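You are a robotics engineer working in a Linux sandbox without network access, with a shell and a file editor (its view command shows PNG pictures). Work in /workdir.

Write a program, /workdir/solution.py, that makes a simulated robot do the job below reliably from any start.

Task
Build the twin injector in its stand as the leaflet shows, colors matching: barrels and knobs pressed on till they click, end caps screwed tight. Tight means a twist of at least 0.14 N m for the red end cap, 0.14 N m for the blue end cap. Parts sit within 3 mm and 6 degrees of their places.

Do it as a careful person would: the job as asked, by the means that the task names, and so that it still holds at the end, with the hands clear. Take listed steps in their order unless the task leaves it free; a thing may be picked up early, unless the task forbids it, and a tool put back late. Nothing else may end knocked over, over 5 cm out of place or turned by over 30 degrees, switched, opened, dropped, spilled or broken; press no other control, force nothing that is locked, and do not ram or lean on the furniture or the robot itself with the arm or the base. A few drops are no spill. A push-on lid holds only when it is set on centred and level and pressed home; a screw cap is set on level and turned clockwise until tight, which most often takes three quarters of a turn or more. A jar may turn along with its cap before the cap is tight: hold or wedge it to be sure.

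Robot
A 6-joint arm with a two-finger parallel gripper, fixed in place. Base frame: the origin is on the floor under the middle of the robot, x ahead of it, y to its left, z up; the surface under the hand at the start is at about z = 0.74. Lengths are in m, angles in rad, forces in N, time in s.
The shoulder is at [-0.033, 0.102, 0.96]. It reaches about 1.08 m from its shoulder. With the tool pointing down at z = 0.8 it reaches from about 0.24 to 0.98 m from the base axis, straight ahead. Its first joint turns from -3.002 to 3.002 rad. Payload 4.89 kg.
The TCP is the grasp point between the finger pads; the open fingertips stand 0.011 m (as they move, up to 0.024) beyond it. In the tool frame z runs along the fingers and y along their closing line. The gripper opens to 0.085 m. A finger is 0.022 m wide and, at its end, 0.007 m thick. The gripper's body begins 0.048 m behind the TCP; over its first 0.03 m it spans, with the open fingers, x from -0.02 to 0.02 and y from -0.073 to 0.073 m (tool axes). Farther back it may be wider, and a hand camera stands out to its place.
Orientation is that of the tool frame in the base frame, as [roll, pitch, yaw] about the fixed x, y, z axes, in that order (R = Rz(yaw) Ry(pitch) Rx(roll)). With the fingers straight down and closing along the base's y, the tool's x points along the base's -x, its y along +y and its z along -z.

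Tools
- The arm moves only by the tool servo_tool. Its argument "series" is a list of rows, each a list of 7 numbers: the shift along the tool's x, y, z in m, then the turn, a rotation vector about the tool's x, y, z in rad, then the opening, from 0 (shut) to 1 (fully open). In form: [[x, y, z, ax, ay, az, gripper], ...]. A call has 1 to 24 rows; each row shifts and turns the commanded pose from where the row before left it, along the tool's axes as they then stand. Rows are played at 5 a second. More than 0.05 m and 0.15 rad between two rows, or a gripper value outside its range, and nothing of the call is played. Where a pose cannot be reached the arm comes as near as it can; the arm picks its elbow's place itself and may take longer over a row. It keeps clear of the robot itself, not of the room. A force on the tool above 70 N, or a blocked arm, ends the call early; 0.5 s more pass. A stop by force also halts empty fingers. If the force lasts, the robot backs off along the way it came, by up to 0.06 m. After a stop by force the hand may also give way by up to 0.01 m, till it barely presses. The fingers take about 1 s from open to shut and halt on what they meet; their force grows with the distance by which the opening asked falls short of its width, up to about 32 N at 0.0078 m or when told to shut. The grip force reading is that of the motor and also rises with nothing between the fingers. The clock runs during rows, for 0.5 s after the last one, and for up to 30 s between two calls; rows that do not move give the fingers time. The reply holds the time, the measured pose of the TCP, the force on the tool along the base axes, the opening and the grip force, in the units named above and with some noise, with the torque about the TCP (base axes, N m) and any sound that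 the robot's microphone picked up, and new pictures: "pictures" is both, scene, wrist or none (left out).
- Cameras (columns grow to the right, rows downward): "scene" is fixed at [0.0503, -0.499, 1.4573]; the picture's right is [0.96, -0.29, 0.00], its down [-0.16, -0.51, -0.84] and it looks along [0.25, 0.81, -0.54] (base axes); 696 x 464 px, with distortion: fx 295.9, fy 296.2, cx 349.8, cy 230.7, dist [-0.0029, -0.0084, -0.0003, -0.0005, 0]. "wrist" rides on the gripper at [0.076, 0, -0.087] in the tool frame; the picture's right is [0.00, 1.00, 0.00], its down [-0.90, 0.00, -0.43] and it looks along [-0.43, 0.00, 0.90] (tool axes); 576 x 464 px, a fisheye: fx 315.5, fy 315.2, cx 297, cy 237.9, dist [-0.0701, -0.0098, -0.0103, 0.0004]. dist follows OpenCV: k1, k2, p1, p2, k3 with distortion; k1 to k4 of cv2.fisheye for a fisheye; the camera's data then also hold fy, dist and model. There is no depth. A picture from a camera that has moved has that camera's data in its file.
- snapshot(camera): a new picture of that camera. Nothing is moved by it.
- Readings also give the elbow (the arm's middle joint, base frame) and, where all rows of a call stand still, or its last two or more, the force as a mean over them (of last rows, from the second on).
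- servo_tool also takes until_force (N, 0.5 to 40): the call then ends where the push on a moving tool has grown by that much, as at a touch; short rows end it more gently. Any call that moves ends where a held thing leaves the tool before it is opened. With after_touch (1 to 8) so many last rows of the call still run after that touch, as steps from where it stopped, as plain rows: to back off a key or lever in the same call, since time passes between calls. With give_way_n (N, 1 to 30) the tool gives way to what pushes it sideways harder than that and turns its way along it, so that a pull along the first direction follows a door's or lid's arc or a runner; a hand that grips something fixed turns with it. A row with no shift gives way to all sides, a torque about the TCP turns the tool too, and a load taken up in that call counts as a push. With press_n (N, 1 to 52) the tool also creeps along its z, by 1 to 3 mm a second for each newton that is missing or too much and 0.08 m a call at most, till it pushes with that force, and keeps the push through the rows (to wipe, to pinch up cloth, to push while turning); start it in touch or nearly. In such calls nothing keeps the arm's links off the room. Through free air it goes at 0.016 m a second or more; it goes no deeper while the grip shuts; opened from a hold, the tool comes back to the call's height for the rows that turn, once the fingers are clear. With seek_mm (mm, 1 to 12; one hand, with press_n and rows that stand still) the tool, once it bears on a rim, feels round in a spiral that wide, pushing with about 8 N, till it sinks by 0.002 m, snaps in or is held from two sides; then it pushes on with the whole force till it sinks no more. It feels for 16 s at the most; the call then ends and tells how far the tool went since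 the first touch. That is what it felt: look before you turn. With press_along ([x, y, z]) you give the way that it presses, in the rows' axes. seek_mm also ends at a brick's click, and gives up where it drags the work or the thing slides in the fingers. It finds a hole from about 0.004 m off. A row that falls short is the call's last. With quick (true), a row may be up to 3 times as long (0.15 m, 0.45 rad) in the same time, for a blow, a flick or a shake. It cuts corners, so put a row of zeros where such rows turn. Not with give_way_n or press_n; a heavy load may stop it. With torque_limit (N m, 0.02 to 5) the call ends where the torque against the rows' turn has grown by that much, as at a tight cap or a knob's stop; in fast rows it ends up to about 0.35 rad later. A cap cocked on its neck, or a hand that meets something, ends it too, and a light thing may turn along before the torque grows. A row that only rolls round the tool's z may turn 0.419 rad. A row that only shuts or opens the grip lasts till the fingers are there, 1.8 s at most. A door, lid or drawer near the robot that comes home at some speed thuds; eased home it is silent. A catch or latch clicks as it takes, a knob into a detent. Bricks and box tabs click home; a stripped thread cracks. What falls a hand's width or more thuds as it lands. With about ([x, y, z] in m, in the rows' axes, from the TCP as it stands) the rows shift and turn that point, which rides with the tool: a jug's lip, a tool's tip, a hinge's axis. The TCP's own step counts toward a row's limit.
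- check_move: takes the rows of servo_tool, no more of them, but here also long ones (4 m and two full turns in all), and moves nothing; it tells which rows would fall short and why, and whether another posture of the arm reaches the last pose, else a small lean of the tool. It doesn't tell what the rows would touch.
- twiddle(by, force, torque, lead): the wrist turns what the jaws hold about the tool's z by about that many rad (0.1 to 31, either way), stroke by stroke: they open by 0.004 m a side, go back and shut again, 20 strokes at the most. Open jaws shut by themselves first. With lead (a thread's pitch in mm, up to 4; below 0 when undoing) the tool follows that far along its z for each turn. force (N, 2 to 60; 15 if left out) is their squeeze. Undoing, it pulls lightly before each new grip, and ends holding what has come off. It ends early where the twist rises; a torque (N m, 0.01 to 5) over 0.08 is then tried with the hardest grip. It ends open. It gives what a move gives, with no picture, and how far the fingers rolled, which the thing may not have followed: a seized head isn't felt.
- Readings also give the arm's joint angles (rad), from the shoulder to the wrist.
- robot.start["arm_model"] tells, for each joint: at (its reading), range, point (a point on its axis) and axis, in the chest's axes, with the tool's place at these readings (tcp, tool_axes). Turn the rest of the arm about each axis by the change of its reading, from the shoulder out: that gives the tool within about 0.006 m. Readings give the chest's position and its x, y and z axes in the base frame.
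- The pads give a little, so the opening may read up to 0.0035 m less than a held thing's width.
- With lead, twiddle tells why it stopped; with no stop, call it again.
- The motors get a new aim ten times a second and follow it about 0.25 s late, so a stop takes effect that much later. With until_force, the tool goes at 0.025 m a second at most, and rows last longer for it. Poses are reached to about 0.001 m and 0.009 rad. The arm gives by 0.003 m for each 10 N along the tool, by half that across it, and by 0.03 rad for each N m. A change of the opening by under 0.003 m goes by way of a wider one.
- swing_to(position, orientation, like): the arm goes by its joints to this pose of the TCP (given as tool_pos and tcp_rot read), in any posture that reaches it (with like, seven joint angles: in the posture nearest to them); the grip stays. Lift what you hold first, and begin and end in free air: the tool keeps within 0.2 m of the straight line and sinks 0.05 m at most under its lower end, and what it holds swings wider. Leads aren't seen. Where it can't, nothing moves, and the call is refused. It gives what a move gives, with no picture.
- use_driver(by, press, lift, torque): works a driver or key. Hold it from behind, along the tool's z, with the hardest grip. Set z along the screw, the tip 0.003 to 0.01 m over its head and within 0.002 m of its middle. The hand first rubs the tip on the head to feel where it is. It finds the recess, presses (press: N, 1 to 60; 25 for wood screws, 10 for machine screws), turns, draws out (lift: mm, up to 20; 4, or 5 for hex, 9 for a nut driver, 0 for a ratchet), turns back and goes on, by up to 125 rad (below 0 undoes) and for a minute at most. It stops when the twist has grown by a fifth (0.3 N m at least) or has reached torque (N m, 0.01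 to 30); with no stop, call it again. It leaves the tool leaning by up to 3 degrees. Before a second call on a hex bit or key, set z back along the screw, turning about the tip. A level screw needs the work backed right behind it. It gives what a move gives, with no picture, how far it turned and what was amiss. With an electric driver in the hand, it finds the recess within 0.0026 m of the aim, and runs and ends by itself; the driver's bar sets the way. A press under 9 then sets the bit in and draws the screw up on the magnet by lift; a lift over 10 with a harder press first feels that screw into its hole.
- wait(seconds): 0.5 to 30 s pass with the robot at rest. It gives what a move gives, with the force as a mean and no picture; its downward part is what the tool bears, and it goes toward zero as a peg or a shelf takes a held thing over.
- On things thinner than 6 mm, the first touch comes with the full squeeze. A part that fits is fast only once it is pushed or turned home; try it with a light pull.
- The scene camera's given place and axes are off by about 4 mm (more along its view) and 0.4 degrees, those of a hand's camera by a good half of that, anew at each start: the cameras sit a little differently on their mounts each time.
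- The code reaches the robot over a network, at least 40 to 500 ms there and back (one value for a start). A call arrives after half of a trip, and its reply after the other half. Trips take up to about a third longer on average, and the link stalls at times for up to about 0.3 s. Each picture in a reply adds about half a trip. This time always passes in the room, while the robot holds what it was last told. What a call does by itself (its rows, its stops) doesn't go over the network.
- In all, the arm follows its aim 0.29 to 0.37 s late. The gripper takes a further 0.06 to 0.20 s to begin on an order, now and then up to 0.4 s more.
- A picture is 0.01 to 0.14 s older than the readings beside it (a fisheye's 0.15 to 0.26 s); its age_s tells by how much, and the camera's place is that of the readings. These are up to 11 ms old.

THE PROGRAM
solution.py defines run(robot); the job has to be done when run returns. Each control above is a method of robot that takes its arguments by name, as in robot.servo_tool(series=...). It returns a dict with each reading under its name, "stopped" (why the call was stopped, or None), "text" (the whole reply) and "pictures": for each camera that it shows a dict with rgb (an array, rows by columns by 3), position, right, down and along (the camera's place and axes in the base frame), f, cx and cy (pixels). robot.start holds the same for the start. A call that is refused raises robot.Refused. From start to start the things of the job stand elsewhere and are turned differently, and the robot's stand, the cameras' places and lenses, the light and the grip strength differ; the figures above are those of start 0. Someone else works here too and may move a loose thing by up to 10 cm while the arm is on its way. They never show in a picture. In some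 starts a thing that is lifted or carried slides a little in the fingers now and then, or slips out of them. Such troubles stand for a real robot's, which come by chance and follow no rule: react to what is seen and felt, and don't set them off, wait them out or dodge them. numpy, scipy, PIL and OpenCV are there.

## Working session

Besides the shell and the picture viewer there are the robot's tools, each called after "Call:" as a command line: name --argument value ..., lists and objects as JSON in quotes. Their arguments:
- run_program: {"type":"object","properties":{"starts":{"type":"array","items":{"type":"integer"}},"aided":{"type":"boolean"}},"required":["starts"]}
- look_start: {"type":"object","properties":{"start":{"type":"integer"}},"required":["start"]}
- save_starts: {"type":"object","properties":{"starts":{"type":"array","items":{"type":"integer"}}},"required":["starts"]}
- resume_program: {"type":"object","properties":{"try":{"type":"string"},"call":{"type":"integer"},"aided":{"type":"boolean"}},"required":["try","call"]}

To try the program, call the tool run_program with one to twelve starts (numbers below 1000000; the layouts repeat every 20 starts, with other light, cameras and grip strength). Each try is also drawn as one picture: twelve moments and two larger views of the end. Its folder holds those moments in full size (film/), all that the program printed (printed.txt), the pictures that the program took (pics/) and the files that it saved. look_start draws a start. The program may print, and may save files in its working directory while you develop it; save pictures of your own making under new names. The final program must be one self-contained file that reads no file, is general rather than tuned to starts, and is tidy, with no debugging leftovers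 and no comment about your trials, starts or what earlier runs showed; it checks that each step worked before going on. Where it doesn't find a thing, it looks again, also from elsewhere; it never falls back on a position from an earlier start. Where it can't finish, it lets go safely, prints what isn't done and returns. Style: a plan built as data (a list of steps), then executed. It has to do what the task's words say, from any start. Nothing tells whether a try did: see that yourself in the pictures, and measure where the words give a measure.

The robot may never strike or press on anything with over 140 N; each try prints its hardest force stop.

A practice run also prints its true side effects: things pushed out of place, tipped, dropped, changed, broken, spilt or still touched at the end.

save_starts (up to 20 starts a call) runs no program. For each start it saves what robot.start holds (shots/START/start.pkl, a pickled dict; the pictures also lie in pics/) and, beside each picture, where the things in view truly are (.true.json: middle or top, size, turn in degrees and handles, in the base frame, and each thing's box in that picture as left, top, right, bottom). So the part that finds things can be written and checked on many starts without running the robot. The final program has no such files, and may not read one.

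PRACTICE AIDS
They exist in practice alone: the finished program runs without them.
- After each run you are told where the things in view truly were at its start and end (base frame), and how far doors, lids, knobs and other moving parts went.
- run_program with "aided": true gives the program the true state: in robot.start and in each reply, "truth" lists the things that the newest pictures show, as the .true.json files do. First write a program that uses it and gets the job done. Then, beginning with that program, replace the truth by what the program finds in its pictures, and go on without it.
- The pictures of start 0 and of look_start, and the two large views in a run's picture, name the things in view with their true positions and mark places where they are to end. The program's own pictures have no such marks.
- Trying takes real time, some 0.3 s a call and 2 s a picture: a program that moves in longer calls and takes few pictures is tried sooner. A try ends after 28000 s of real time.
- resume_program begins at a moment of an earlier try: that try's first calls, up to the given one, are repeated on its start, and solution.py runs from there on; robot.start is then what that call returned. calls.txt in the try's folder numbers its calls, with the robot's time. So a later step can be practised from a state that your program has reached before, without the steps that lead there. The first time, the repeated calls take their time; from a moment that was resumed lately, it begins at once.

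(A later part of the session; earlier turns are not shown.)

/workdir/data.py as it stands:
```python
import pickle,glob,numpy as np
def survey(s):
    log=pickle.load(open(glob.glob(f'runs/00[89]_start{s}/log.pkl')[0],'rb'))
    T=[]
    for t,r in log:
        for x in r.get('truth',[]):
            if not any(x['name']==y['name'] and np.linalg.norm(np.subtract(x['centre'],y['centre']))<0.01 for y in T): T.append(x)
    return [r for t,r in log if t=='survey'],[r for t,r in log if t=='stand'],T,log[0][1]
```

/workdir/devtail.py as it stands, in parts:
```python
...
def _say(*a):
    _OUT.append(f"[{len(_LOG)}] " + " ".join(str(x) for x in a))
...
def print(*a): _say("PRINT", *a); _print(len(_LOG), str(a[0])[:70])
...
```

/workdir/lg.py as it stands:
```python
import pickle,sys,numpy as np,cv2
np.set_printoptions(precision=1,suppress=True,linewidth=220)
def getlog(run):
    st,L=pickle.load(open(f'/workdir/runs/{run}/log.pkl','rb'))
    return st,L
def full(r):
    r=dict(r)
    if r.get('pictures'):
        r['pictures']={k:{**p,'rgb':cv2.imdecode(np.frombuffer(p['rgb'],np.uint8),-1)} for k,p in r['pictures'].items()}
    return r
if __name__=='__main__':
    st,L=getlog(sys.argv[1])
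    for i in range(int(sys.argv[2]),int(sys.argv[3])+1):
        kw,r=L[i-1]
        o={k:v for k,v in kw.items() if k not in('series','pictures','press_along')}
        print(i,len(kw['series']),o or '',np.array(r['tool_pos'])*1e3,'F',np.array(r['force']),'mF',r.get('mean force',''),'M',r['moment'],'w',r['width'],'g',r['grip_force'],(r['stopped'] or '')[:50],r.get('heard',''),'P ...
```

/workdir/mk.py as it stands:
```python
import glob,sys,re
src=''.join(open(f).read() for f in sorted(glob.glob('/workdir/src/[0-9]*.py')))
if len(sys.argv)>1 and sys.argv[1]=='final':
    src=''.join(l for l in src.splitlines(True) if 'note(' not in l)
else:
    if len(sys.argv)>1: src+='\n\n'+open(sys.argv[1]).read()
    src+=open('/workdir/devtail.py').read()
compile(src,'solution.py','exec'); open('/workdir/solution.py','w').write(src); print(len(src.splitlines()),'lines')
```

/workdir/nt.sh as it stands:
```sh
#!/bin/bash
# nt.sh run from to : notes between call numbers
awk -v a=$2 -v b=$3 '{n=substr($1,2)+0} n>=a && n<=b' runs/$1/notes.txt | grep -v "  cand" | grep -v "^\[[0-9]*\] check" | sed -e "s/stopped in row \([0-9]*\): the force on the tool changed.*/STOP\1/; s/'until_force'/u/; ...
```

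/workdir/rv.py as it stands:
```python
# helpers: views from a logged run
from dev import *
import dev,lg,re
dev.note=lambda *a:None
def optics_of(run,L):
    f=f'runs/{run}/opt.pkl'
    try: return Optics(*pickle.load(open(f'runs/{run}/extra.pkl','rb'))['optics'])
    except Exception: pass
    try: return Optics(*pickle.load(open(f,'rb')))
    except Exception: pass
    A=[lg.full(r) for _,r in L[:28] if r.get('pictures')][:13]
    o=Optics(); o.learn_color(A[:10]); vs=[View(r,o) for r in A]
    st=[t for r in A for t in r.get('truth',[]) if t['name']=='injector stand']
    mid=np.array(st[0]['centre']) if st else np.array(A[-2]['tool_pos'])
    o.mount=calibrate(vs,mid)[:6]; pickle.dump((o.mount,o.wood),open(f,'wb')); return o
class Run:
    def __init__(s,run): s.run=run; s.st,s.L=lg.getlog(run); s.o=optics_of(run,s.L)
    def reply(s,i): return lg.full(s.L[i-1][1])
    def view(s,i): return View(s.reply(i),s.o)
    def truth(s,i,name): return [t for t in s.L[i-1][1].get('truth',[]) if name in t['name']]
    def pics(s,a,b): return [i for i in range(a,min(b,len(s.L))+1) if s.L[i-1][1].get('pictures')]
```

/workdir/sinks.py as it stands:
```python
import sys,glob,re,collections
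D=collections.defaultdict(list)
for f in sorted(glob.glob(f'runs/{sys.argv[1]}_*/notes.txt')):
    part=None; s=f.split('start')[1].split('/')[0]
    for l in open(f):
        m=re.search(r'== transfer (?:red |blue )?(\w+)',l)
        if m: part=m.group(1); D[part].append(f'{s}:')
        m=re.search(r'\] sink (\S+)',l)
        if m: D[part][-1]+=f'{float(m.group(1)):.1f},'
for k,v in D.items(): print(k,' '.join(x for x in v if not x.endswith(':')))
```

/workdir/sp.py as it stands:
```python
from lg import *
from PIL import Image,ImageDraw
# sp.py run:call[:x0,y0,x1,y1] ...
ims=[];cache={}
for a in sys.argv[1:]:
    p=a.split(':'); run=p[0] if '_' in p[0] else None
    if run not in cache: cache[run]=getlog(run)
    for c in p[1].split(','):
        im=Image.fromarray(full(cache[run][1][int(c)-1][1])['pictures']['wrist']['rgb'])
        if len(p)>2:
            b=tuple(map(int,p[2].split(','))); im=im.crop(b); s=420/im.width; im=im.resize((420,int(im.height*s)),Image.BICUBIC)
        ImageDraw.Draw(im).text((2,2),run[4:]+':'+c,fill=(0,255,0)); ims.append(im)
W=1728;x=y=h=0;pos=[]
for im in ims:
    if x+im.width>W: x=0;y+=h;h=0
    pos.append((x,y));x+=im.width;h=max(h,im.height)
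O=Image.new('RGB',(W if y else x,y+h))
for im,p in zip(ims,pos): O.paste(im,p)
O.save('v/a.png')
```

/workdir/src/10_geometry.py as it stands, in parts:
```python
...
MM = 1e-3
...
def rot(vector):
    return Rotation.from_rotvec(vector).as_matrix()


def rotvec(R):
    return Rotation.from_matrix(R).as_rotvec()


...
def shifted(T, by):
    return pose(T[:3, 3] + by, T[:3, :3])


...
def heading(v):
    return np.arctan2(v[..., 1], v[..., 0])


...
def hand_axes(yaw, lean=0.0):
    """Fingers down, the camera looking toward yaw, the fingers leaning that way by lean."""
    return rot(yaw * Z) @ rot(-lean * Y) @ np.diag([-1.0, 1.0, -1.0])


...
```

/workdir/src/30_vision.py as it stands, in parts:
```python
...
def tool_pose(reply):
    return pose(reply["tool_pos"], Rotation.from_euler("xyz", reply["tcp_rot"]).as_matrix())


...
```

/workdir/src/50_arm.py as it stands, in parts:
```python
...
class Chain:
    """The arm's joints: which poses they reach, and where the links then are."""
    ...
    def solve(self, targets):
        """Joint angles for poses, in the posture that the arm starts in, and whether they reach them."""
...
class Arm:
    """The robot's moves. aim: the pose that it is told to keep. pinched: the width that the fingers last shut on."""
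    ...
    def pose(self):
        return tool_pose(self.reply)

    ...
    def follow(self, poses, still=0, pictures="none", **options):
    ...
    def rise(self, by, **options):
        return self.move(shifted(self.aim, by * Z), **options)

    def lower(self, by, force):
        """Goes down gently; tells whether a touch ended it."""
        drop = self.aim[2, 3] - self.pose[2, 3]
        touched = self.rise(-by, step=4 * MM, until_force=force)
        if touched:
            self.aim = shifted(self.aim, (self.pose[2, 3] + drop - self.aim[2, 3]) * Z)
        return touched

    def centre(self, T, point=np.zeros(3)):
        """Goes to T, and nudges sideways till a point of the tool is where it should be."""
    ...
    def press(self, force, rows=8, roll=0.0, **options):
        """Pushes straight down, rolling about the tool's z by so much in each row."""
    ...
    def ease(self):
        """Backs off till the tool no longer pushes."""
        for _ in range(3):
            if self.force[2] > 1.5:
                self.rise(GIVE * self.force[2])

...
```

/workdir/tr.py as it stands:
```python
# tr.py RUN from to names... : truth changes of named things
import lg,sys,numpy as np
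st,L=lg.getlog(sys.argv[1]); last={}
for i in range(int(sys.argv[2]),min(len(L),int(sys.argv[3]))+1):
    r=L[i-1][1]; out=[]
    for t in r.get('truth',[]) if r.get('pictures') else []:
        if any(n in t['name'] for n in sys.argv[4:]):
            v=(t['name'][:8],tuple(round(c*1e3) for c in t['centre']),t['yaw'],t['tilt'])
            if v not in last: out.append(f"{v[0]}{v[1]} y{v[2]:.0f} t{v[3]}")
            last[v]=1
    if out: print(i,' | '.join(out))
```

```bash
cd /workdir; export OMP_NUM_THREADS=1 OPENBLAS_NUM_THREADS=1; cat > t_track.py <<'E'
from dev import *
import lg,sys
np.set_printoptions(precision=1,suppress=True,linewidth=200)
st,L=lg.getlog(sys.argv[1]); ch=Chain(st); aim=tool_pose(st); qprev=None
for i,(kw,r) in enumerate(L[:int(sys.argv[3])],1):
    prev=aim
    for row in kw['series']:
        if np.any(row[:6]): prev=aim
        aim=aim@pose(row[:3],rot(row[3:6]))
    T=tool_pose(r)
    q,_=ch.solve([aim,T,prev])
    if i>=int(sys.argv[2]):
        print(i,len(kw['series']),'still' if not np.any(kw['series'][-1][:6]) else '     ','STOP' if r['stopped'] else '    ','err',(T[:3,3]-aim[:3,3])*1e3,'dq',(q[1]-q[0])*1e3,'lastmove',(q[0]-q[2])*1e3, [k for k in kw if k not in('series','pictures')] or '')
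    if r['stopped'] or 'press_n' in kw: aim=T
E
python3 t_track.py 020_start17 10 34
```

```text
10 15 still      err [-2.6 -2.2  1.1] dq [-4.9  0.2 -4.3 -6.9  0.7 -7.6] lastmove [-54.6  -0.5   0.5   0.   -0.   -0.1] 
11 23 still      err [-3.9 -2.1 -1.9] dq [-6.3 -7.6 13.8  6.  -3.2 -2.6] lastmove [ 55.6 -11.3  29.7   9.6  11.3  87.2] 
12 18 still      err [-0.1  1.  -1.5] dq [ 0.6  0.6  3.1  3.2 -2.5  2. ] lastmove [ -16.7   36.9  -53.6  -62.1   -5.2 -123.8] 
13 18 still      err [-0.3  0.9  0.1] dq [ 2.  -1.4  1.4  0.7  1.9  5.5] lastmove [ -28.7  -37.9   52.5   53.   -21.  -139.6] 
14 2 still      err [-0.3  0.9  0.1] dq [ 2.  -1.4  1.4  0.7  1.9  5.5] lastmove [0. 0. 0. 0. 0. 0.] 
15 20 still      err [ 0.8  1.7 -0.6] dq [ 1.4  3.9 -3.6  0.7 -1.5  0.1] lastmove [ 69.4  13.3  -9.6   5.    9.9 132.1] 
16 10 still      err [ 0.6  1.  -1. ] dq [ 0.4  3.3 -1.9  1.8 -1.5 -0.9] lastmove [-0.1 43.9 35.  78.9  0.  -0.1] 
17 1            err [ 0.5  0.9 -1. ] dq [ 0.3  3.1 -1.6  2.  -1.5 -1.1] lastmove [ 0.1  0.2 -0.3 -0.1  0.   0.1] 
18 15            err [0.9 0.9 1.5] dq [-0.2 -0.6 -5.4 -7.4 -2.1 -1.6] lastmove [-0.   6.9  1.6  8.5 -0.  -0. ] ['until_force']
19 3 still      err [-0.5  1.3  1.5] dq [ 1.7 -2.4 -1.3 -3.2 -1.5  0.3] lastmove [-0.   3.7  0.8  4.5 -0.  -0. ] 
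20 1            err [0.6 0.9 1.7] dq [ 0.  -1.3 -4.7 -7.6 -2.1 -1.4] lastmove [-0.6  0.3 -0.6 -0.3 -0.  -0.6] 
21 1            err [0.2 0.2 0.5] dq [-0.5 -0.8 -0.4 -0.7 -1.5 -1.9] lastmove [ 0.8 -0.6  1.2  0.6  0.   0.8] 
22 1            err [0.6 1.  0.6] dq [ 0.7  0.9 -4.7 -5.6 -1.1 -0.7] lastmove [ 0.8  0.7 -1.3 -0.6  0.   0.8] 
23 1            err [0.2 0.  0.7] dq [-0.8 -1.3 -0.2 -1.1 -1.5 -2.2] lastmove [-0.5 -0.7  1.3  0.6 -0.  -0.5] 
24 1            err [0.6 0.9 0.4] dq [ 0.5  1.3 -4.7 -5.2 -1.1 -0.9] lastmove [ 0.7  0.8 -1.5 -0.7  0.   0.7] 
25 2 still      err [0.7 0.8 0.4] dq [-0.1  1.2 -4.4 -4.7 -2.1 -1.5] lastmove [0. 0. 0. 0. 0. 0.] 
26 4            err [-0.5  0.1  0.3] dq [ 0.1 -0.6 -0.6 -3.  -1.1 -1.3] lastmove [ -0.  -24.  -10.3 -34.3   0.   -0. ] 
27 24            err [0.4 0.1 2. ] dq [ 1.5 -3.1 -1.9 -3.5  2.1  1. ] lastmove [ 0.  40.3 20.5 60.7 -0.   0. ] 
28 2 still      err [0.5 0.1 1.9] dq [ 1.6 -2.8 -2.1 -3.3  2.1  1.1] lastmove [0. 0. 0. 0. 0. 0.] 
29 3            err [-1.5 -0.2  0.7] dq [-0.2 -4.1  4.4  1.3  2.3 -4.9] lastmove [ 67.5  18.9 -29.  -10.1  -0.1  68.9] 
30 3 still      err [-1.3 -0.4  0.5] dq [-0.8 -3.   2.8 -0.9  1.4  2.4] lastmove [ 0.  39.2 15.9 55.1 -0.   0. ] 
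31 1            err [-0.7 -0.3  0.1] dq [-0.3 -1.   1.1 -0.7  1.4  3. ] lastmove [ 2.1  1.7 -2.8 -1.1 -0.   2.1] 
32 5       STOP err [ 0.   1.1 11.8] dq [  2.5 -22.1  -7.4 -30.2   1.4   5.8] lastmove [-0.   6.8  2.   8.8 -0.  -0. ] ['until_force']
33 8 still      err [-0.3  0.3 -0.1] dq [-0.9 -1.   2.6  3.1 -2.8  1.1] lastmove [0. 0. 0. 0. 0. 0.] ['press_n', 'press_along']
34 3       STOP err [-0.2 -0.  11.5] dq [ -1.3 -22.2  -6.2 -29.3  -2.7   0.7] lastmove [ 0.   7.4  2.1  9.5 -0.   0. ] ['until_force']
```

```bash
cd /workdir; cat > ex/blk.py <<'E'
def run(robot):
    arm = Arm(robot); arm.opening, arm.pinched, arm.holding = 0, robot.start["width"], True
    R = hand_axes(heading(arm.pose[:3, 0]) + np.pi)
    home = pose(np.array([621.8, -52.0, 801.9]) * MM, R); S = rot(np.radians(133.8) * Z)
    def rel(): return np.round(S.T @ (arm.pose[:3, 3] - home[:3, 3]) * 1e3, 1)
    def tr():
        arm.follow([], still=2, pictures="wrist")
        return [(t["name"][:3], np.round(S.T @ (np.array(t["centre"]) - (arm.pose[:3, 3] if "block" in t["name"] else home[:3, 3])) * 1e3, 1), t["yaw"], t["tilt"]) for t in arm.reply.get("truth", []) if "block" in t["name"] or "stand" in t["name"]]
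    def A():
        for _ in range(3):
            if rel()[2] > 3: arm.lower(rel()[2] * MM, 4)
            arm.press(5); out.append((rel(), np.round(S.T @ arm.force, 1)))
            if rel()[2] < 1: break
            arm.ease()
    def B():
        arm.lower(rel()[2] * MM, 2.5); out.append(rel())
        for _ in range(2):
            arm.press(5, 12, give_way_n=1); out.append((rel(), np.round(S.T @ arm.force, 1), np.round(rotvec(arm.pose[:3,:3] @ R.T) * 1e3)))
            if rel()[2] < 1: break
    def D():
        arm.lower(rel()[2] * MM, 2.5); out.append(rel())
        arm.press(6, 4, seek_mm=3); out.append((rel(), np.round(S.T @ arm.force, 1), arm.reply["text"][-260:]))
    for name, f in (("B", B), ("D", D), ("A", A)):
        for off in ((1.5, 0), (0, 1.5), (-1.5, 0), (0, -1.5), (2.5, 2.5)):
            out = []
            try:
                arm.centre(shifted(home, S @ np.r_[off, 15] * MM)); out.append(rel())
                f()
            except Trouble as e: out.append(str(e))
            arm.aim = pose(arm.pose[:3, 3], R)
            arm.rise((28 - rel()[2]) * MM, step=0.008)
            _say(name, off, *out, "\n     ", tr())
E
python3 mk.py ex/blk.py
```

```text
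1924 lines
```

Call:
resume_program --try "020_start17" --call 31 --aided true

```text
start 17: the program ran to its end; ended at 350 s after 124 calls; force stops 0; side effects: ti block is still touched; picture: runs/021_start17/film.png
truly, at the start (base frame, m): injector stand middle [0.621, -0.052, 0.766], turned 134.0 degrees; blending block middle [0.531, 0.367, 0.764], turned -171.0 degrees; plunger middle [0.677, -0.182, 0.817], turned -41.0 degrees; plunger middle [0.769, 0.065, 0.817], turned 76.0 degrees; gold yoke middle [0.49, 0.081, 0.746], turned -145.0 degrees; red barrel middle [0.638, 0.277, 0.799], turned 178.0 degrees; red end cap middle [0.741, -0.008, 0.749], turned -15.0 degrees; push-on knob middle [0.748, -0.179, 0.752], turned -109.0 degrees; blue barrel middle [0.452, 0.182, 0.799], turned 21.0 degrees; blue end cap middle [0.777, -0.073, 0.749], turned -136.0 degrees; push-on knob middle [0.809, 0.134, 0.752], turned 62.0 degrees; barrel board middle [0.361, 0.318, 0.751], turned -45.0 degrees
truly, at the end (base frame, m): injector stand middle [0.619, -0.052, 0.766], turned 134.0 degrees; blending block middle [0.618, -0.053, 0.814], turned 134.0 degrees; plunger middle [0.677, -0.182, 0.817], turned -41.0 degrees; plunger middle [0.769, 0.065, 0.817], turned 76.0 degrees; gold yoke middle [0.49, 0.081, 0.746], turned -145.0 degrees; red barrel middle [0.638, 0.277, 0.799], turned 178.0 degrees; red end cap middle [0.741, -0.008, 0.749], turned -15.0 degrees; push-on knob middle [0.748, -0.179, 0.752], turned -109.0 degrees; blue barrel middle [0.452, 0.182, 0.799], turned 21.0 degrees; blue end cap middle [0.777, -0.073, 0.749], turned -136.0 degrees; push-on knob middle [0.809, 0.134, 0.752], turned 62.0 degrees; leaflet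 middle [0.854, 0.34, 0.873], turned -40.0 degrees
calls 124 cpu 1 grip 34.1
```

```bash
cd /workdir; grep -v "     call" runs/021_start17/notes.txt | sed -e 's/array//g' | cut -c1-480
```

```text
[8] B (1.5, 0) [ 1.1  0.2 15.1] [1.3 0.3 0.3] (([1.3, 0.2, 0.1]), ([0.2, 0.1, 1.3]), ([-2., -3.,  1.])) 
      [('inj', ([  0.6,   0.6, -35.9]), 134.0, 0), ('ble', ([ -0.6,   0.3, -17.3]), 134.0, 0)]
[17] B (0, 1.5) [ 0.5  1.8 14.2] [-0.3  1.8 11.2] (([ 0.3,  1.1, -0.2]), ([ 0.6, -0.3, -1.1]), ([-1., -2.,  2.])) 
      [('inj', ([  0.6,   0.6, -35.9]), 134.0, 0), ('ble', ([ -0.2,  -0.6, -17.6]), 134.0, 0)]
[25] B (-1.5, 0) [-1.7  0.4 13.4] [-1.9  0.7 11.4] (([-2.7,  1.2,  9.7]), ([ 0.3, -0.4,  0.5]), ([-21., -23.,  -8.])) (([-2.4,  1. ,  8.8]), ([ 1.1, -0. ,  1.4]), ([-31., -32.,  -8.])) 
      [('inj', ([  0.6,   0.6, -35.9]), 134.0, 0), ('ble', ([ -0.7,   0.4, -17.9]), 134.0, 3)]
[32] B (0, -1.5) [ 0.3 -1.9 14.4] [ 0.2 -1.6 12.5] (([0.3, 0.2, 9.7]), ([0. , 1.2, 0.6]), ([20., -0., -1.])) (([ 0.6,  0.6, -0.2]), ([-0. ,  0.7, -1.1]), ([ 1., -4., -6.])) 
      [('inj', ([  0.6,   0.6, -35.9]), 134.0, 0), ('ble', ([ -0.2,   0.3, -17.8]), 133.0, 1)]
[39] B (2.5, 2.5) [ 2.9  2.7 12.7] [ 2.1  2.9 11.8] (([ 2.1,  3.5, 11.6]), ([ 0.2, -0.3,  1.3]), ([-8.,  1., -2.])) (([ 1.9,  3.4, 11.3]), ([ 0.5, -0.1,  1.5]), ([-16.,  10.,  -3.])) 
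      [('inj', ([  0.6,   0.6, -35.9]), 134.0, 0), ('ble', ([ -0. ,   0.6, -18. ]), 134.0, 1)]
[45] D (1.5, 0) [ 1.4  0.2 15.2] [ 1.7  0.2 10. ] (([ 2.7,  1.6, -0.6]), ([-0.8, -0.2,  1.3]), "2385, -0.0522, 1.34]\njoints allow a turn about the tool's z of: [2.443, -3.491]\nthe tool went since the first touch: [-0.0018, 0.0, -0.0008]\nchest position: [0.0002, -0.0002, 0.9601]\nchest axes: [[1.0, 0.0, -0.0002], [0.0, 1.0, 0.0002], [0.0002, -0.0002, 1.0]]") 
      [('inj', ([  1.9,   2. , -35.9]), 134.0, 0), ('ble', ([ -0.4,  -0.6, -17.7]), 134.0, 0)]
[52] D (0, 1.5) [ 0.1  1.1 14. ] [ 0.6  0.8 11.8] stopped in row 4: it sank and bears again, or is held from two sides; the commanded pose is now the measured one 
      [('inj', ([  1.9,   2. , -35.9]), 134.0, 0), ('ble', ([ -1. ,  -0.3, -16.7]), 134.0, 0)]
[58] D (-1.5, 0) [-1.3  0.1 15.1] [-2.3  0.4 10.7] stopped in row 4: it sank and bears again, or is held from two sides; the commanded pose is now the measured one 
      [('inj', ([  2.7,   1.3, -35.9]), 134.0, 0), ('ble', ([ -0.3,  -0.4, -15.3]), 135.0, 6)]
[64] D (0, -1.5) [ 0.3 -1.3 15.7] [ 0.1 -1.3 14.6] stopped in row 4: it sank and bears again, or is held from two sides; the commanded pose is now the measured one 
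      [('inj', ([  2.7,   1.3, -35.9]), 134.0, 0), ('ble', ([  0.5,  -0.3, -15.8]), 134.0, 0)]
[71] D (2.5, 2.5) [ 2.4  2.  14.3] [2.  1.7 8.1] stopped in row 4: it sank and bears again, or is held from two sides; the commanded pose is now the measured one 
      [('inj', ([  2.7,   1.3, -35.9]), 134.0, 0), ('ble', ([  0. ,   0. , -15.5]), 134.0, 0)]
[79] A (1.5, 0) [ 1.6 -0.3 13.8] (([1.3, 0.9, 8.2]), ([2.2, 3.8, 1.4])) (([1.3, 0.9, 0.1]), ([ 0.2,  3.5, -2.5])) 
      [('inj', ([  2.7,   1.3, -35.9]), 134.0, 0), ('ble', ([  0. ,  -0.4, -15.3]), 134.0, 1)]
[89] A (0, 1.5) [ 0.   1.2 15.4] (([1. , 2.1, 6.2]), ([ 3. , -0.5,  0.3])) (([0.9, 1.9, 2.6]), ([ 3.9, -1. ,  1. ])) (([0.9, 1.9, 2.6]), ([ 3.9, -0.7,  1.7])) 
      [('inj', ([  1.9,   2. , -35.9]), 134.0, 0), ('ble', ([  0.9,   0.1, -14.9]), 134.0, 5)]
[99] A (-1.5, 0) [-1.8  0.3 13.9] (([-1.5,  0.6,  7.3]), ([-0. ,  4.2, -2.2])) (([-1.5,  1. ,  3.4]), ([0.7, 7.9, 1. ])) (([-1.6,  1. ,  3.4]), ([0.6, 7.8, 1.1])) 
      [('inj', ([  2.7,   1.3, -35.9]), 134.0, 0), ('ble', ([  0.4,  -0.3, -15.6]), 134.0, 6)]
[111] A (0, -1.5) [-0.1 -2.  14.6] (([ 0.3, -1.4, 12.1]), ([-0.4, -0.2,  0.6])) (([-0. , -1.5,  8.8]), ([0.2, 0.3, 1.3])) (([ 0.2, -0.7,  8.9]), ([ 0.2, -0. ,  0.9])) 
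      [('inj', ([  2.7,   1.3, -35.9]), 134.0, 0), ('ble', ([  0.3,  -0.3, -14.6]), 134.0, 0)]
[124] A (2.5, 2.5) [ 2.1  2.9 14.7] (([1.1, 2.5, 8. ]), ([ 0. , -3.1,  1.1])) (([2.1, 1.9, 1.1]), ([ 0.1, -3.8, -2.4])) (([ 1.7,  2.1, -2.9]), ([-0.4, -5.2, -1. ])) 
      [('inj', ([  1.9,   2. , -35.9]), 134.0, 0), ('ble', ([  0.3,   0.1, -14.5]), 134.0, 0)]
```

```bash
cd /workdir; python3 sinks.py 020 | cut -c1-260; ./nt.sh 020_start10 44 75 140 | head -30; grep -h built runs/020_*/notes.txt | awk '{k=$3; s=$4; if($4 !~ /^s0|^s1/){k=$4; s=$5}; a[k]=a[k]" "substr(s,3)} END{for(k in a) print k, a[k]}'
```

```text
block 0:6.6,-0.3, 1:-0.9, 10:-0.2, 12:-0.9, 13:3.5, 14:0.2, 17:11.5,0.4, 5:0.2, 7:5.2, 8:-0.2, 9:10.6,-0.3,
barrel 0:9.4, 0:8.7, 1:8.9, 1:6.1, 10:11.0,-9.9,-8.3,-8.2,-7.9,-7.7, 10:-8.3,-9.1, 10:-9.8,-8.2,-8.5,-8.9, 10:-8.9,-8.0,-8.3,-7.8,-7.9,-8.6, 10:-8.0,-8.6,-8.1,-8.3, 12:9.0, 12:11.2, 13:7.0, 13:6.1, 14:9.1, 14:9.0, 17:6.9, 17:6.3, 5:9.1, 5:6.4, 7:8.2, 7:16.2, 8
plunger 0:0.2, 0:0.0, 1:0.4, 1:0.3, 13:-0.2, 13:0.1, 14:-0.3, 14:0.1, 17:0.2, 17:-0.2, 5:0.0, 5:0.1, 8:0.0, 8:5.7, 8:0.1, 9:0.1, 9:-0.1,
cap 0:4.7, 0:4.0, 1:4.1, 1:6.5, 13:4.6, 13:4.5, 14:4.2, 14:4.5, 17:4.2, 17:4.3, 5:4.5, 5:4.0, 8:-1.3, 8:4.6, 9:4.3, 9:5.3,
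yoke 0:0.3, 1:0.1, 13:-0.1, 14:0.2, 17:-0.1, 5:0.1, 8:0.1, 9:0.1,
knob 0:0.5, 0:0.3, 1:0.5, 1:0.3, 13:0.4, 13:0.4, 14:0.2, 14:0.2, 17:0.5, 17:0.3, 5:0.4, 5:0.2, 8:0.3, 8:0.4, 9:0.5, 9:0.4,
[45] target red barrel s0.75 n176 d[0.3 0.3 0. ] r[-0.  0. -0.]
[47] load red barrel s0.60/0.75 n180 d[-0.   0.4 -0.1] r[ 0. -0.  0.]
[47] stand s0.83 n742 d[ 0.  -0.4  0. ] r[-0.  -0.  -3.5] [621.2 194.6 740. ] t0.0 y-142.0
[53] 3 {u: 4} [649.6 216.5 908.8] F [ 1.3  0.1 -3.9] Mz 0.0 w 0.0371 STOP3
[54] 8 {p: 5.0} [649.6 216.7 905.9] F [-0.2 -0.4  4.1] Mz -0.01 w 0.0371   
[58] 2 {u: 4} [649.4 216.7 905.7] F [0.8 0.  0.9] Mz 0.01 w 0.0371 STOP2
[59] 8 {p: 5.0} [649.1 216.6 905.7] F [1.1 0.9 3.6] Mz -0.01 w 0.0371   
[59] sink 11.0
[61] load red barrel s0.30/0.75 n172 d[-0.   0.1 -0. ] r[ 0.  0. -0.]
[61] slid red barrel s0.68 n195 d[ 5.2  1.2 -6.6] r[  8.9 -57.4  -0.1]
[61] stand s0.40 n743 d[ 0.1 -0.1  0. ] r[ 0.  -0.   2.2] [621.4 194.5 740. ] t0.0 y-141.9
[62] load red barrel s0.60/0.68 n201 d[-0.1  0.3 -0.4] r[ 0. -0. -0.]
[62] stand s0.41 n716 d[0.1 0.  0. ] r[-0.  -0.  -0.1] [621.5 194.5 740. ] t0.0 y-141.9
[65] 3 {u: 4} [650.5 217.6 907.6] F [ 0.2  0.8 -1.3] Mz 0.01 w 0.0367   
[66] 8 {p: 5.0} [650.8 217.8 891.5] F [ 0.3 -0.3 -1.1] Mz -0.01 w 0.0367   
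[66] sink -9.89
[68] load red barrel s0.32/0.68 n197 d[-0.2  0.5 -0.7] r[ 0. -0.  0.]
[68] slid red barrel s0.85 n168 d[ 6.   0.9 -0.2] r[  8.6 -64.9   0.1]
[68] stand s0.44 n733 d[-0.1  0.8  0. ] r[-0.   0.  -0.1] [621.4 195.3 740. ] t0.0 y-141.9
[69] load red barrel s0.83/0.85 n165 d[ 0.  -0.  -0.1] r[-0. -0. -0.]
[69] stand s0.44 n747 d[-0.1  0.   0. ] r[0.  0.  0.1] [621.3 195.3 740. ] t0.0 y-141.9
[73] 3 {u: 4} [653.4 217.7 908.8] F [ 0.7  0.8 -1.4] Mz 0.01 w 0.0367   
[74] 8 {p: 5.0} [653.5 217.5 893.4] F [-0.1 -0.2 -1.6] Mz 0.02 w 0.0367   
[74] sink -8.31
up:  e
yoke  .98 .98 .97 .91 .96 .90 .98 .97
barrel  .84 .81 .63 .18 .62 .00 .00 .74 .02 .01 .01 .79 .00 .93 .86 .82 .82 .79 .77 .88 .79 .39 .48 .73 .68 .82 .88
cap  .87 .80 .84 .18 .69 .78 .83 .00 .79 .81 .86 .81 .83 .84 .82 .78 .81 .77
block  .19 .94 .07 .94 .94 .08 .93 .91 .08 .97 .94 .05 .00 .10 .11 .00 .11 .10 .00 .39 .09 .08 .05 .11 .10 .94 .02 .43 .89 .88
plunger  .85 .89 .08 .93 .06 .07 .00 .00 .83 .66 .81 .82 .93 .76 .80 .93 .78 .65 .92 .93 .74 .79
knob  .70 .66 .69 .00 .58 .54 .00 .66 .66 .66 .63 .68 .00 .70 .71 .73 .69 .00 .68 .24 .60
injector         
```

```bash
cd /workdir; python3 sinks.py 020 | grep barrel | cut -c250-500; for s in 0 13 12; do grep -A4 -B3 "sink" runs/020_start$s/notes.txt | grep -B4 -A3 "sink" | grep -v "check\|cand" | awk '/w 0.03[67]/ || /sink/' | head -16 | sed -e "s/stopped in row \([0-9]*\): the force on the tool changed.*/STOP\1/; s/'until_force'/u/; s/'press_n'/p/; s/      call//" | cut -c1-110; echo; done
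```

```text
, 7:16.2, 8:9.1, 8:8.5, 9:6.9, 9:9.0,
[39] sink 6.57
[47] sink -0.28
[70] sink 9.4
[93] sink 8.7
[118] sink 0.2
[135] sink 0.0
[152] sink 4.7
[228] sink 4.0
[302] sink 0.35
[327] sink 0.5
[350] sink 0.3

[37] sink 3.47
[60] sink 7.0
[95] 3 {u: 4} [ 653.  -278.1  901.9] F [ 0.7 -0.9 -3.7] Mz -0.02 w 0.0377 STOP3
[96] 8 {p: 5.0} [ 653.3 -278.5  899.2] F [-1.2  1.4  2.7] Mz 0.02 w 0.0377   
[96] sink 6.1
[97] 8 {p: 9.0} [ 653.2 -278.5  898.2] F [-1.1  0.9  9.4] Mz 0.01 w 0.0377   
[98] 8 {p: 13.4} [ 653.5 -279.2  897.1] F [-1.2  1.5 12.2] Mz 0.01 w 0.0377   
[99] 8 {p: 17.8} [ 653.2 -279.1  893.3] F [-2.6  3.4 17.8] Mz -0.01 w 0.0377  snap 
[120] sink -0.2
[140] sink 0.1
[165] sink 4.6
[239] sink 4.5
[303] sink -0.05
[328] sink 0.4
[365] sink 0.4

[40] sink -0.88
[55] 3 {u: 4} [736.  240.6 903. ] F [ 1.4  0.6 -2.5] Mz 0.02 w 0.0379 STOP3
[56] 8 {p: 5.0} [736.3 240.7 902.5] F [-1.  -0.6  3.9] Mz 0.01 w 0.0379   
[59] 8 {p: 5.0} [735.8 240.7 902.5] F [ 0.3 -1.2  3.9] Mz 0.01 w 0.0379   
[59] sink 9.0
[60] 8 {p: 9.0} [736.2 240.7 899. ] F [-1.8 -1.   6.9] Mz -0.01 w 0.0379   
[61] 8 {p: 13.4} [736.1 240.6 897.8] F [-0.2 -0.5 12.2] Mz -0.01 w 0.0379   
[62] 8 {p: 17.8} [736.2 240.9 893.5] F [-1.  -0.6 15.3] Mz -0.01 w 0.0379  snap 
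[82] 8 {p: 5.0} [806.7 255.  904.6] F [-1.1 -0.1  4.8] Mz 0.03 w 0.0372   
[86] 2 {u: 4} [806.1 254.8 904.5] F [ 0.7 -0.6  0.1] Mz -0.04 w 0.0372 STOP2
[87] 8 {p: 5.0} [806.2 254.8 904.5] F [0.2 0.  5.3] Mz -0.01 w 0.0372   
[87] sink 11.2
```

```bash
cd /workdir; grep -v "cand\|call\|check" runs/020_start4/notes.txt | cut -c1-200 | head -70
```

```text
[10] found leaflet [846.5 323.3 742. ] t30.0 y-41.7
[10] found stand [658.9 193.8 740. ] t0.0 y-52.2
[14] found board [454.2 317.2 740. ] t0.0 y-54.5
[14] found block [571.4 353.5 761.8] t90.0 y122.2
[14] found red barrel [751.3  73.2 740. ] t0.0 y-0.0
[14] found blue barrel [514.6 576.6 740. ] t0.0 y-0.0
[14] found red cap [519.8 142.8 740. ] t0.0 y-0.1
[14] found blue cap [672.4 -11.1 740. ] t0.0 y-0.0
[14] found yoke [870.6 206.8 740.1] t0.0 y-72.2
[14] found plunger [653.2 344.3 740. ] t0.0 y0.0
[14] found plunger [740.7 286.1 740. ] t0.0 y0.0
[14] found knob [880.7  74.1 740. ] t0.0 y-0.0
[14] found knob [1035.3  -43.3  753.4] t90.0 y137.4
[17] built block s0.05 n774 d[-0.1  0.   0.5] r[ 0.  -0.   0.5]
[17] found block [571.5 353.6 761.8] t90.0 y122.2
[17] == transfer block BENCH (36, 0, 34) h2.2 c5.0 from [577.7 407.5 770. ] t142.5 y-57.8 to [322.3 527.3 840.9] t127.5 y-130.0 44 44
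[19] target block s0.94 n229 d[-0.5 -0.1  0. ] r[ 0.  -0.  -3.3]
[20] target block s0.92 n335 d[0.3 0.5 0. ] r[-0.  -0.   2.1]
[26] target block s0.63 n360 d[-0.1 -0.   0. ] r[-0.  0.  2.]
[29] load block s0.75/0.63 n358 d[ 0.3 -0.3 -0.6] r[-0. -0.  0.]
[34] found block [302.5 556.1 798.7] t90.0 y47.1
[38] built block s0.00 n0 d[0. 0. 0.] r[0. 0. 0.]
[49] found block [975.8 244.1 789. ] t175.4 y138.4
[49] PRINT block: the block is not in reach
[59] built block s0.10 n877 d[ 0.  -0.1 -1.8] r[-0.1 -0.1 -0.5]
[74] built block s0.11 n1046 d[0.1 0.2 7.4] r[-0.   0.1 -0.7]
[85] found block [ 62.8 663.9 788.1] t180.0 y126.6
[85] == transfer block BENCH (0, 0, 34) h1.6 c3.9 from [ 54.9 674.5 767.2] t135.0 y-53.4 to [258.4 557.2 811.7] t135.0 y-120.0 59 59
[89] target block s0.07 n165 d[-6.4  5.6  0. ] r[ 0.  -0.  39.3]
[89] PRINT block: the block is not as it was seen
[96] built block s0.00 n0 d[0. 0. 0.] r[0. 0. 0.]
[111] built block s0.11 n1002 d[-0.2 -0.2 -4.4] r[ 0.  -0.   0.5]
[126] built block s0.10 n1040 d[0.3 0.2 7.2] r[-0.   0.1 -0.7]
[137] found block [ 62.9 664.  788.1] t180.0 y126.7
[142] built block s0.00 n0 d[0. 0. 0.] r[0. 0. 0.]
[142] found block [299.7 555.  798.6] t90.0 y-39.1
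[142] == transfer block final (0, 0, 34) h1.0 c3.8 from [330.1 530.3 802.6] t127.5 y140.9 to [655.1 197.3 799.2] t142.5 y127.8 59 59
[145] target block s0.30 n241 d[ 3.1 -0.1  0. ] r[ -0.   -0.  -27.9]
[152] target block s0.21 n452 d[0.4 0.6 0. ] r[0.  0.  9.1]
[152] PRINT block: the block is not as it was seen
[159] built block s0.39 n13 d[-0. -0. 12.] r[-0.  0.  0.]
[174] built block s0.09 n1006 d[-0.2 -0.2 -4.7] r[-0.  -0.   0.8]
[184] found block [975.1 242.  788.1] t180.0 y138.8
[188] built block s0.08 n763 d[ 0.3 -0.  -1.9] r[-0.   0.1  0.6]
[203] built block s0.05 n1019 d[-0.  -0.1 -0.4] r[ 0.  -0.   0.2]
[217] built block s0.11 n984 d[-0.2 -0.1 -4.4] r[ 0.  -0.   0.3]
[231] built block s0.10 n1053 d[-0.2  0.   8.9] r[ 0.1 -0.   0.5]
[231] PRINT Giving up: the block is not in sight
[234] PRINT Not done: block, red barrel, blue barrel, plunger on the red side, plunger on the blue side, red cap, blue cap, yoke, knob on the red side, knob on the blue side
```

```bash
cd /workdir; python3 tr.py 020_start4 20 160 blending; grep "cand" runs/020_start4/notes.txt | awk '{n=substr($1,2)+0} n>=38 && n<=142' | cut -c1-110 | head -60; rm -f v/*.png; python3 sp.py 020_start4:29,34,35,36,37,38
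```

```text
20 blending(592, 367, 762) y122 t90
29 blending(319, 539, 882) y28 t90
34 blending(321, 540, 799) y140 t90
152 blending(320, 540, 799) y147 t90
157 blending(320, 540, 799) y140 t90
[38]   cand block 0.50 s0.16 n182 [561.1 599.  740. ] t0.0 y99.3
[38]   cand block 0.48 s0.19 n173 [555.4 585.7 742.5] t21.0 y94.8
[38]   cand block 0.47 s0.06 n111 [532.8 635.4 742.5] t21.0 y-16.9
[38]   cand block 0.46 s0.07 n126 [519.3 636.2 740. ] t0.0 y9.8
[38]   cand block 0.44 s0.07 n226 [502.3 594.6 742.5] t21.0 y36.0
[38]   cand block 0.44 s0.07 n214 [543.7 600.3 742.5] t21.0 y96.3
[38]   cand block 0.49 s0.15 n250 [539.1 672.4 740. ] t0.0 y-68.2
[38]   cand block 0.47 s0.09 n260 [537.7 675.9 742.5] t21.0 y-83.3
[38]   cand block 0.28 s0.23 n91 [542.6 677.9 798.6] t90.0 y-38.9
[38]   cand block 0.26 s0.10 n142 [580.7 662.4 745.8] t54.0 y-175.0
[38]   cand block 0.26 s0.12 n143 [592.9 680.1 798.6] t90.0 y-121.4
[38]   cand block 0.25 s0.15 n161 [505.5 631.6 745.8] t54.0 y51.2
[38]   cand block 0.45 s0.05 n780 [ 36.3 537.  742.5] t21.0 y-99.9
[38]   cand block 0.43 s0.03 n764 [ 31.5 500.1 742.5] t21.0 y-75.6
[38]   cand block 0.43 s0.03 n767 [ 28.2 554.8 742.5] t21.0 y-96.6
[38]   cand block 0.42 s0.31 n382 [ 42.4 594.6 788.1] t180.0 y-135.0
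[38]   cand block 0.42 s0.08 n847 [ 40.9 489.  742.5] t21.0 y-59.4
[38]   cand block 0.42 s0.07 n820 [ 42.9 482.4 740. ] t0.0 y-45.1
[38]   cand block 0.44 s0.09 n861 [ 47.5 482.4 742.5] t21.0 y120.7
[38]   cand block 0.44 s0.08 n808 [ 57.4 472.4 742.5] t21.0 y-30.9
[38]   cand block 0.42 s0.02 n810 [ 35.8 514.1 742.5] t21.0 y95.8
[38]   cand block 0.40 s0.07 n862 [ 56.4 468.9 740. ] t0.0 y134.8
[38]   cand block 0.40 s0.05 n489 [ 34.5 536.3 788.1] t180.0 y88.7
[38]   cand block 0.37 s0.06 n485 [ 30.7 538.6 788.1] t180.0 y-93.7
[38]   cand block 0.43 s0.08 n701 [248.3 274.2 742.5] t21.0 y126.1
[38]   cand block 0.43 s0.11 n634 [277.3 255.4 742.5] t21.0 y152.0
[38]   cand block 0.41 s0.08 n636 [267.7 256.8 740. ] t0.0 y139.0
[38]   cand block 0.38 s0.08 n418 [274.1 271.9 788.1] t180.0 y-44.9
[38]   cand block 0.37 s0.11 n407 [266.9 264.9 788.1] t180.0 y156.7
[38]   cand block 0.26 s0.08 n485 [285.4 278.9 745.8] t54.0 y-44.8
[49]   cand block 0.44 s0.16 n936 [622.5 173.9 742.5] t21.0 y-58.0
[49]   cand block 0.43 s0.14 n799 [634.3 160.2 740. ] t0.0 y-51.8
[49]   cand block 0.43 s0.10 n968 [613.7 184.3 742.5] t21.0 y-45.2
[49]   cand block 0.42 s0.08 n942 [640.9 148.5 742.5] t21.0 y-50.7
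[49]   cand block 0.42 s0.09 n1026 [632.9 150.3 754.2] t21.0 y-46.4
[49]   cand block 0.42 s0.15 n931 [611.3 189.8 740. ] t0.0 y-52.2
[49]   cand block 0.44 s0.07 n1142 [686.6   2.6 740. ] t0.0 y-144.8
[49]   cand block 0.40 s0.05 n1174 [673.6 -12.  742.5] t21.0 y-123.0
[49]   cand block 0.39 s0.06 n1149 [702.7 -21.  742.5] t21.0 y155.7
[49]   cand block 0.30 s0.12 n694 [636.8   1.8 798.6] t90.0 y-20.8
[49]   cand block 0.29 s0.09 n961 [717.6 -21.4 761.8] t90.0 y124.4
[49]   cand block 0.26 s0.10 n753 [665.   34.7 761.8] t90.0 y-144.3
[49]   cand block 0.42 s0.09 n960 [616.6 185.1 754.2] t21.0 y-52.1
[49]   cand block 0.41 s0.10 n1064 [607.  186.  751.7] t0.0 y-49.2
[49]   cand block 0.40 s0.07 n991 [637.6 156.2 751.7] t0.0 y-45.5
[49]   cand block 0.39 s0.08 n1130 [648.3 191.4 740. ] t0.0 y35.5
[49]   cand block 0.39 s0.09 n1050 [673.9 187.  742.5] t21.0 y-138.6
[49]   cand block 0.39 s0.11 n1119 [620.4 251.4 754.2] t21.0 y42.5
[49]   cand block 0.40 s0.12 n680 [724.8 438.5 742.5] t21.0 y-61.4
[49]   cand block 0.39 s0.17 n623 [729.7 434.4 742.5] t21.0 y-24.3
[49]   cand block 0.33 s0.31 n398 [734.7 448.8 793.1] t176.5 y139.1
[49]   cand block 0.21 s0.25 n418 [723.  409.9 745.8] t54.0 y138.1
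[49]   cand block 0.39 s0.17 n499 [946.4 225.1 742.5] t21.0 y-10.0
[49]   cand block 0.38 s0.15 n582 [964.1 231.4 740. ] t0.0 y138.4
[49]   cand block 0.35 s0.69 n226 [975.8 244.1 789. ] t175.4 y138.4
[49]   cand block 0.25 s0.25 n393 [947.2 210.  745.8] t54.0 y143.0
[49]   cand block 0.23 s0.47 n273 [947.5 209.9 764.5] t90.8 y142.1
[49]   cand block 0.19 s0.10 n681 [966.  249.5 745.8] t54.0 y165.8
[59]   cand block 0.43 s0.04 n911 [690.6 190.8 742.5] t21.0 y-84.3
[59]   cand block 0.43 s0.06 n975 [689.7 184.9 754.2] t21.0 y-85.8Traceback (most recent call last):
  File "/workdir/sp.py", line 9, in <module>
    im=Image.fromarray(full(cache[run][1][int(c)-1][1])['pictures']['wrist']['rgb'])
                       ~~~~~~~~~~~~~~~~~~~~~~~~~~~~~~~~~~~~~~~~~~~~^^^^^^^^^
KeyError: 'wrist'
```

View /workdir/v/a.png

```text
The path /workdir/v/a.png does not exist. Please provide a valid path.
```

```bash
cd /workdir; python3 lg.py 020_start4 26 39 | cut -c1-170; python3 -c "
from rv import *
r=Run('020_start4'); print(r.pics(26,60))"; grep -v cand runs/020_start4/notes.txt | awk '{n=substr($1,2)+0} n>=30 && n<=38' | cut -c1-150
```

```text
26 2  [577.9 408.2 770.7] F [ 0.1  0.  -0.2] mF [0.15, -0.23, -0.01] M [0.06, 0.04, -0.05] w 0.0279 g 23.8   PIC t144.1
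27 5  [577.5 408.  838.6] F [-0.4  0.  -3.9] mF  M [0.12, 0.1, -0.04] w 0.0279 g 23.8    t146.2
28 24  [ 320.9  527.6 1025.7] F [-0.3  0.2 -3.7] mF [-0.65, -0.27, -3.51] M [-0.01, 0.0, 0.04] w 0.0279 g 23.4    t152.4
29 6  [320.8 525.6 924.5] F [-0.3  0.3 -3.9] mF [-0.13, 0.27, -3.79] M [0.0, 0.01, -0.02] w 0.0279 g 23.2   PIC t154.3
30 6  [321.4 527.  860.9] F [ 0.   0.  -3.2] mF [-0.29, -0.03, -3.53] M [-0.06, 0.07, -0.02] w 0.0279 g 23.6    t156.5
31 9 {'until_force': 3} [323.  527.6 841.5] F [ 0.  -0.1 -2.6] mF  M [-0.01, -0.02, 0.01] w 0.0279 g 23.4 stopped in row 7: the force on the tool changed by   t158.6
32 2  [323.  527.6 841.6] F [ 0.5 -0.4 -2.6] mF [-0.02, -0.43, -3.5] M [-0.05, 0.05, 0.0] w 0.0279 g 23.8    t159.7
33 2  [322.4 526.7 841.7] F [ 0.6 -0.5  1.2] mF [-0.11, -0.13, -0.3] M [0.02, 0.01, 0.03] w 0.0436 g 0.1    t161.1
34 7  [323.5 526.4 923.8] F [ 0.1  0.7 -0.4] mF [0.19, 0.05, -0.12] M [0.01, 0.04, 0.04] w 0.0436 g 0.1   PIC t163.2
35 3  [323.6 526.7 964.7] F [-0.2  0.3  0.2] mF  M [0.0, -0.01, -0.03] w 0.0436 g 0.1    t165.3
36 19  [234.1 597.2 967.2] F [ 0.5  0.4 -0.2] mF [-0.12, 0.07, -0.23] M [0.02, -0.01, -0.01] w 0.0853 g 0.0   PIC t169.8
37 18  [345.9 557.6 949.6] F [-0.3  0.1 -0.2] mF [-0.12, -0.02, 0.14] M [-0.02, -0.01, -0.03] w 0.0853 g 0.1   PIC t174.6
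38 17  [344.7 438.4 967.5] F [-0.2 -0.6 -0.3] mF [0.02, -0.01, 0.13] M [0.01, -0.01, 0.01] w 0.0853 g 0.1   PIC t179.3
39 24  [ 446.9 -284.2 1056.4] F [ 0.2  0.  -0.5] mF  M [0.01, -0.03, 0.01] w 0.0853 g 0.0    t199.2
[26, 29, 34, 36, 37, 38, 40, 41, 42, 43, 44, 45, 46, 47, 48, 49, 53, 54, 55, 57, 58, 59]
[31]      call 9 {'until_force': 3} [323.  527.6 841.5] F [ 0.  -0.1 -2.6] Mz 0.01 w 0.0279 stopped in row 7: the force on the tool changed by as much
[34] found block [302.5 556.1 798.7] t90.0 y47.1
[34] check block s0.85 n339 d[-0.5 -1.6  0. ] r[ -0.   -0.  -17.7]
[38] check blue barrel s0.78 n237 d[-0.1 -1.2  0. ] r[-0.  0. -0.]
[38] built block s0.00 n0 d[0. 0. 0.] r[0. 0. 0.]
```

```bash
cd /workdir; rm -f v/*.png; python3 sp.py 020_start4:34,36,37,38,152,157
```

```text
(no output)
```

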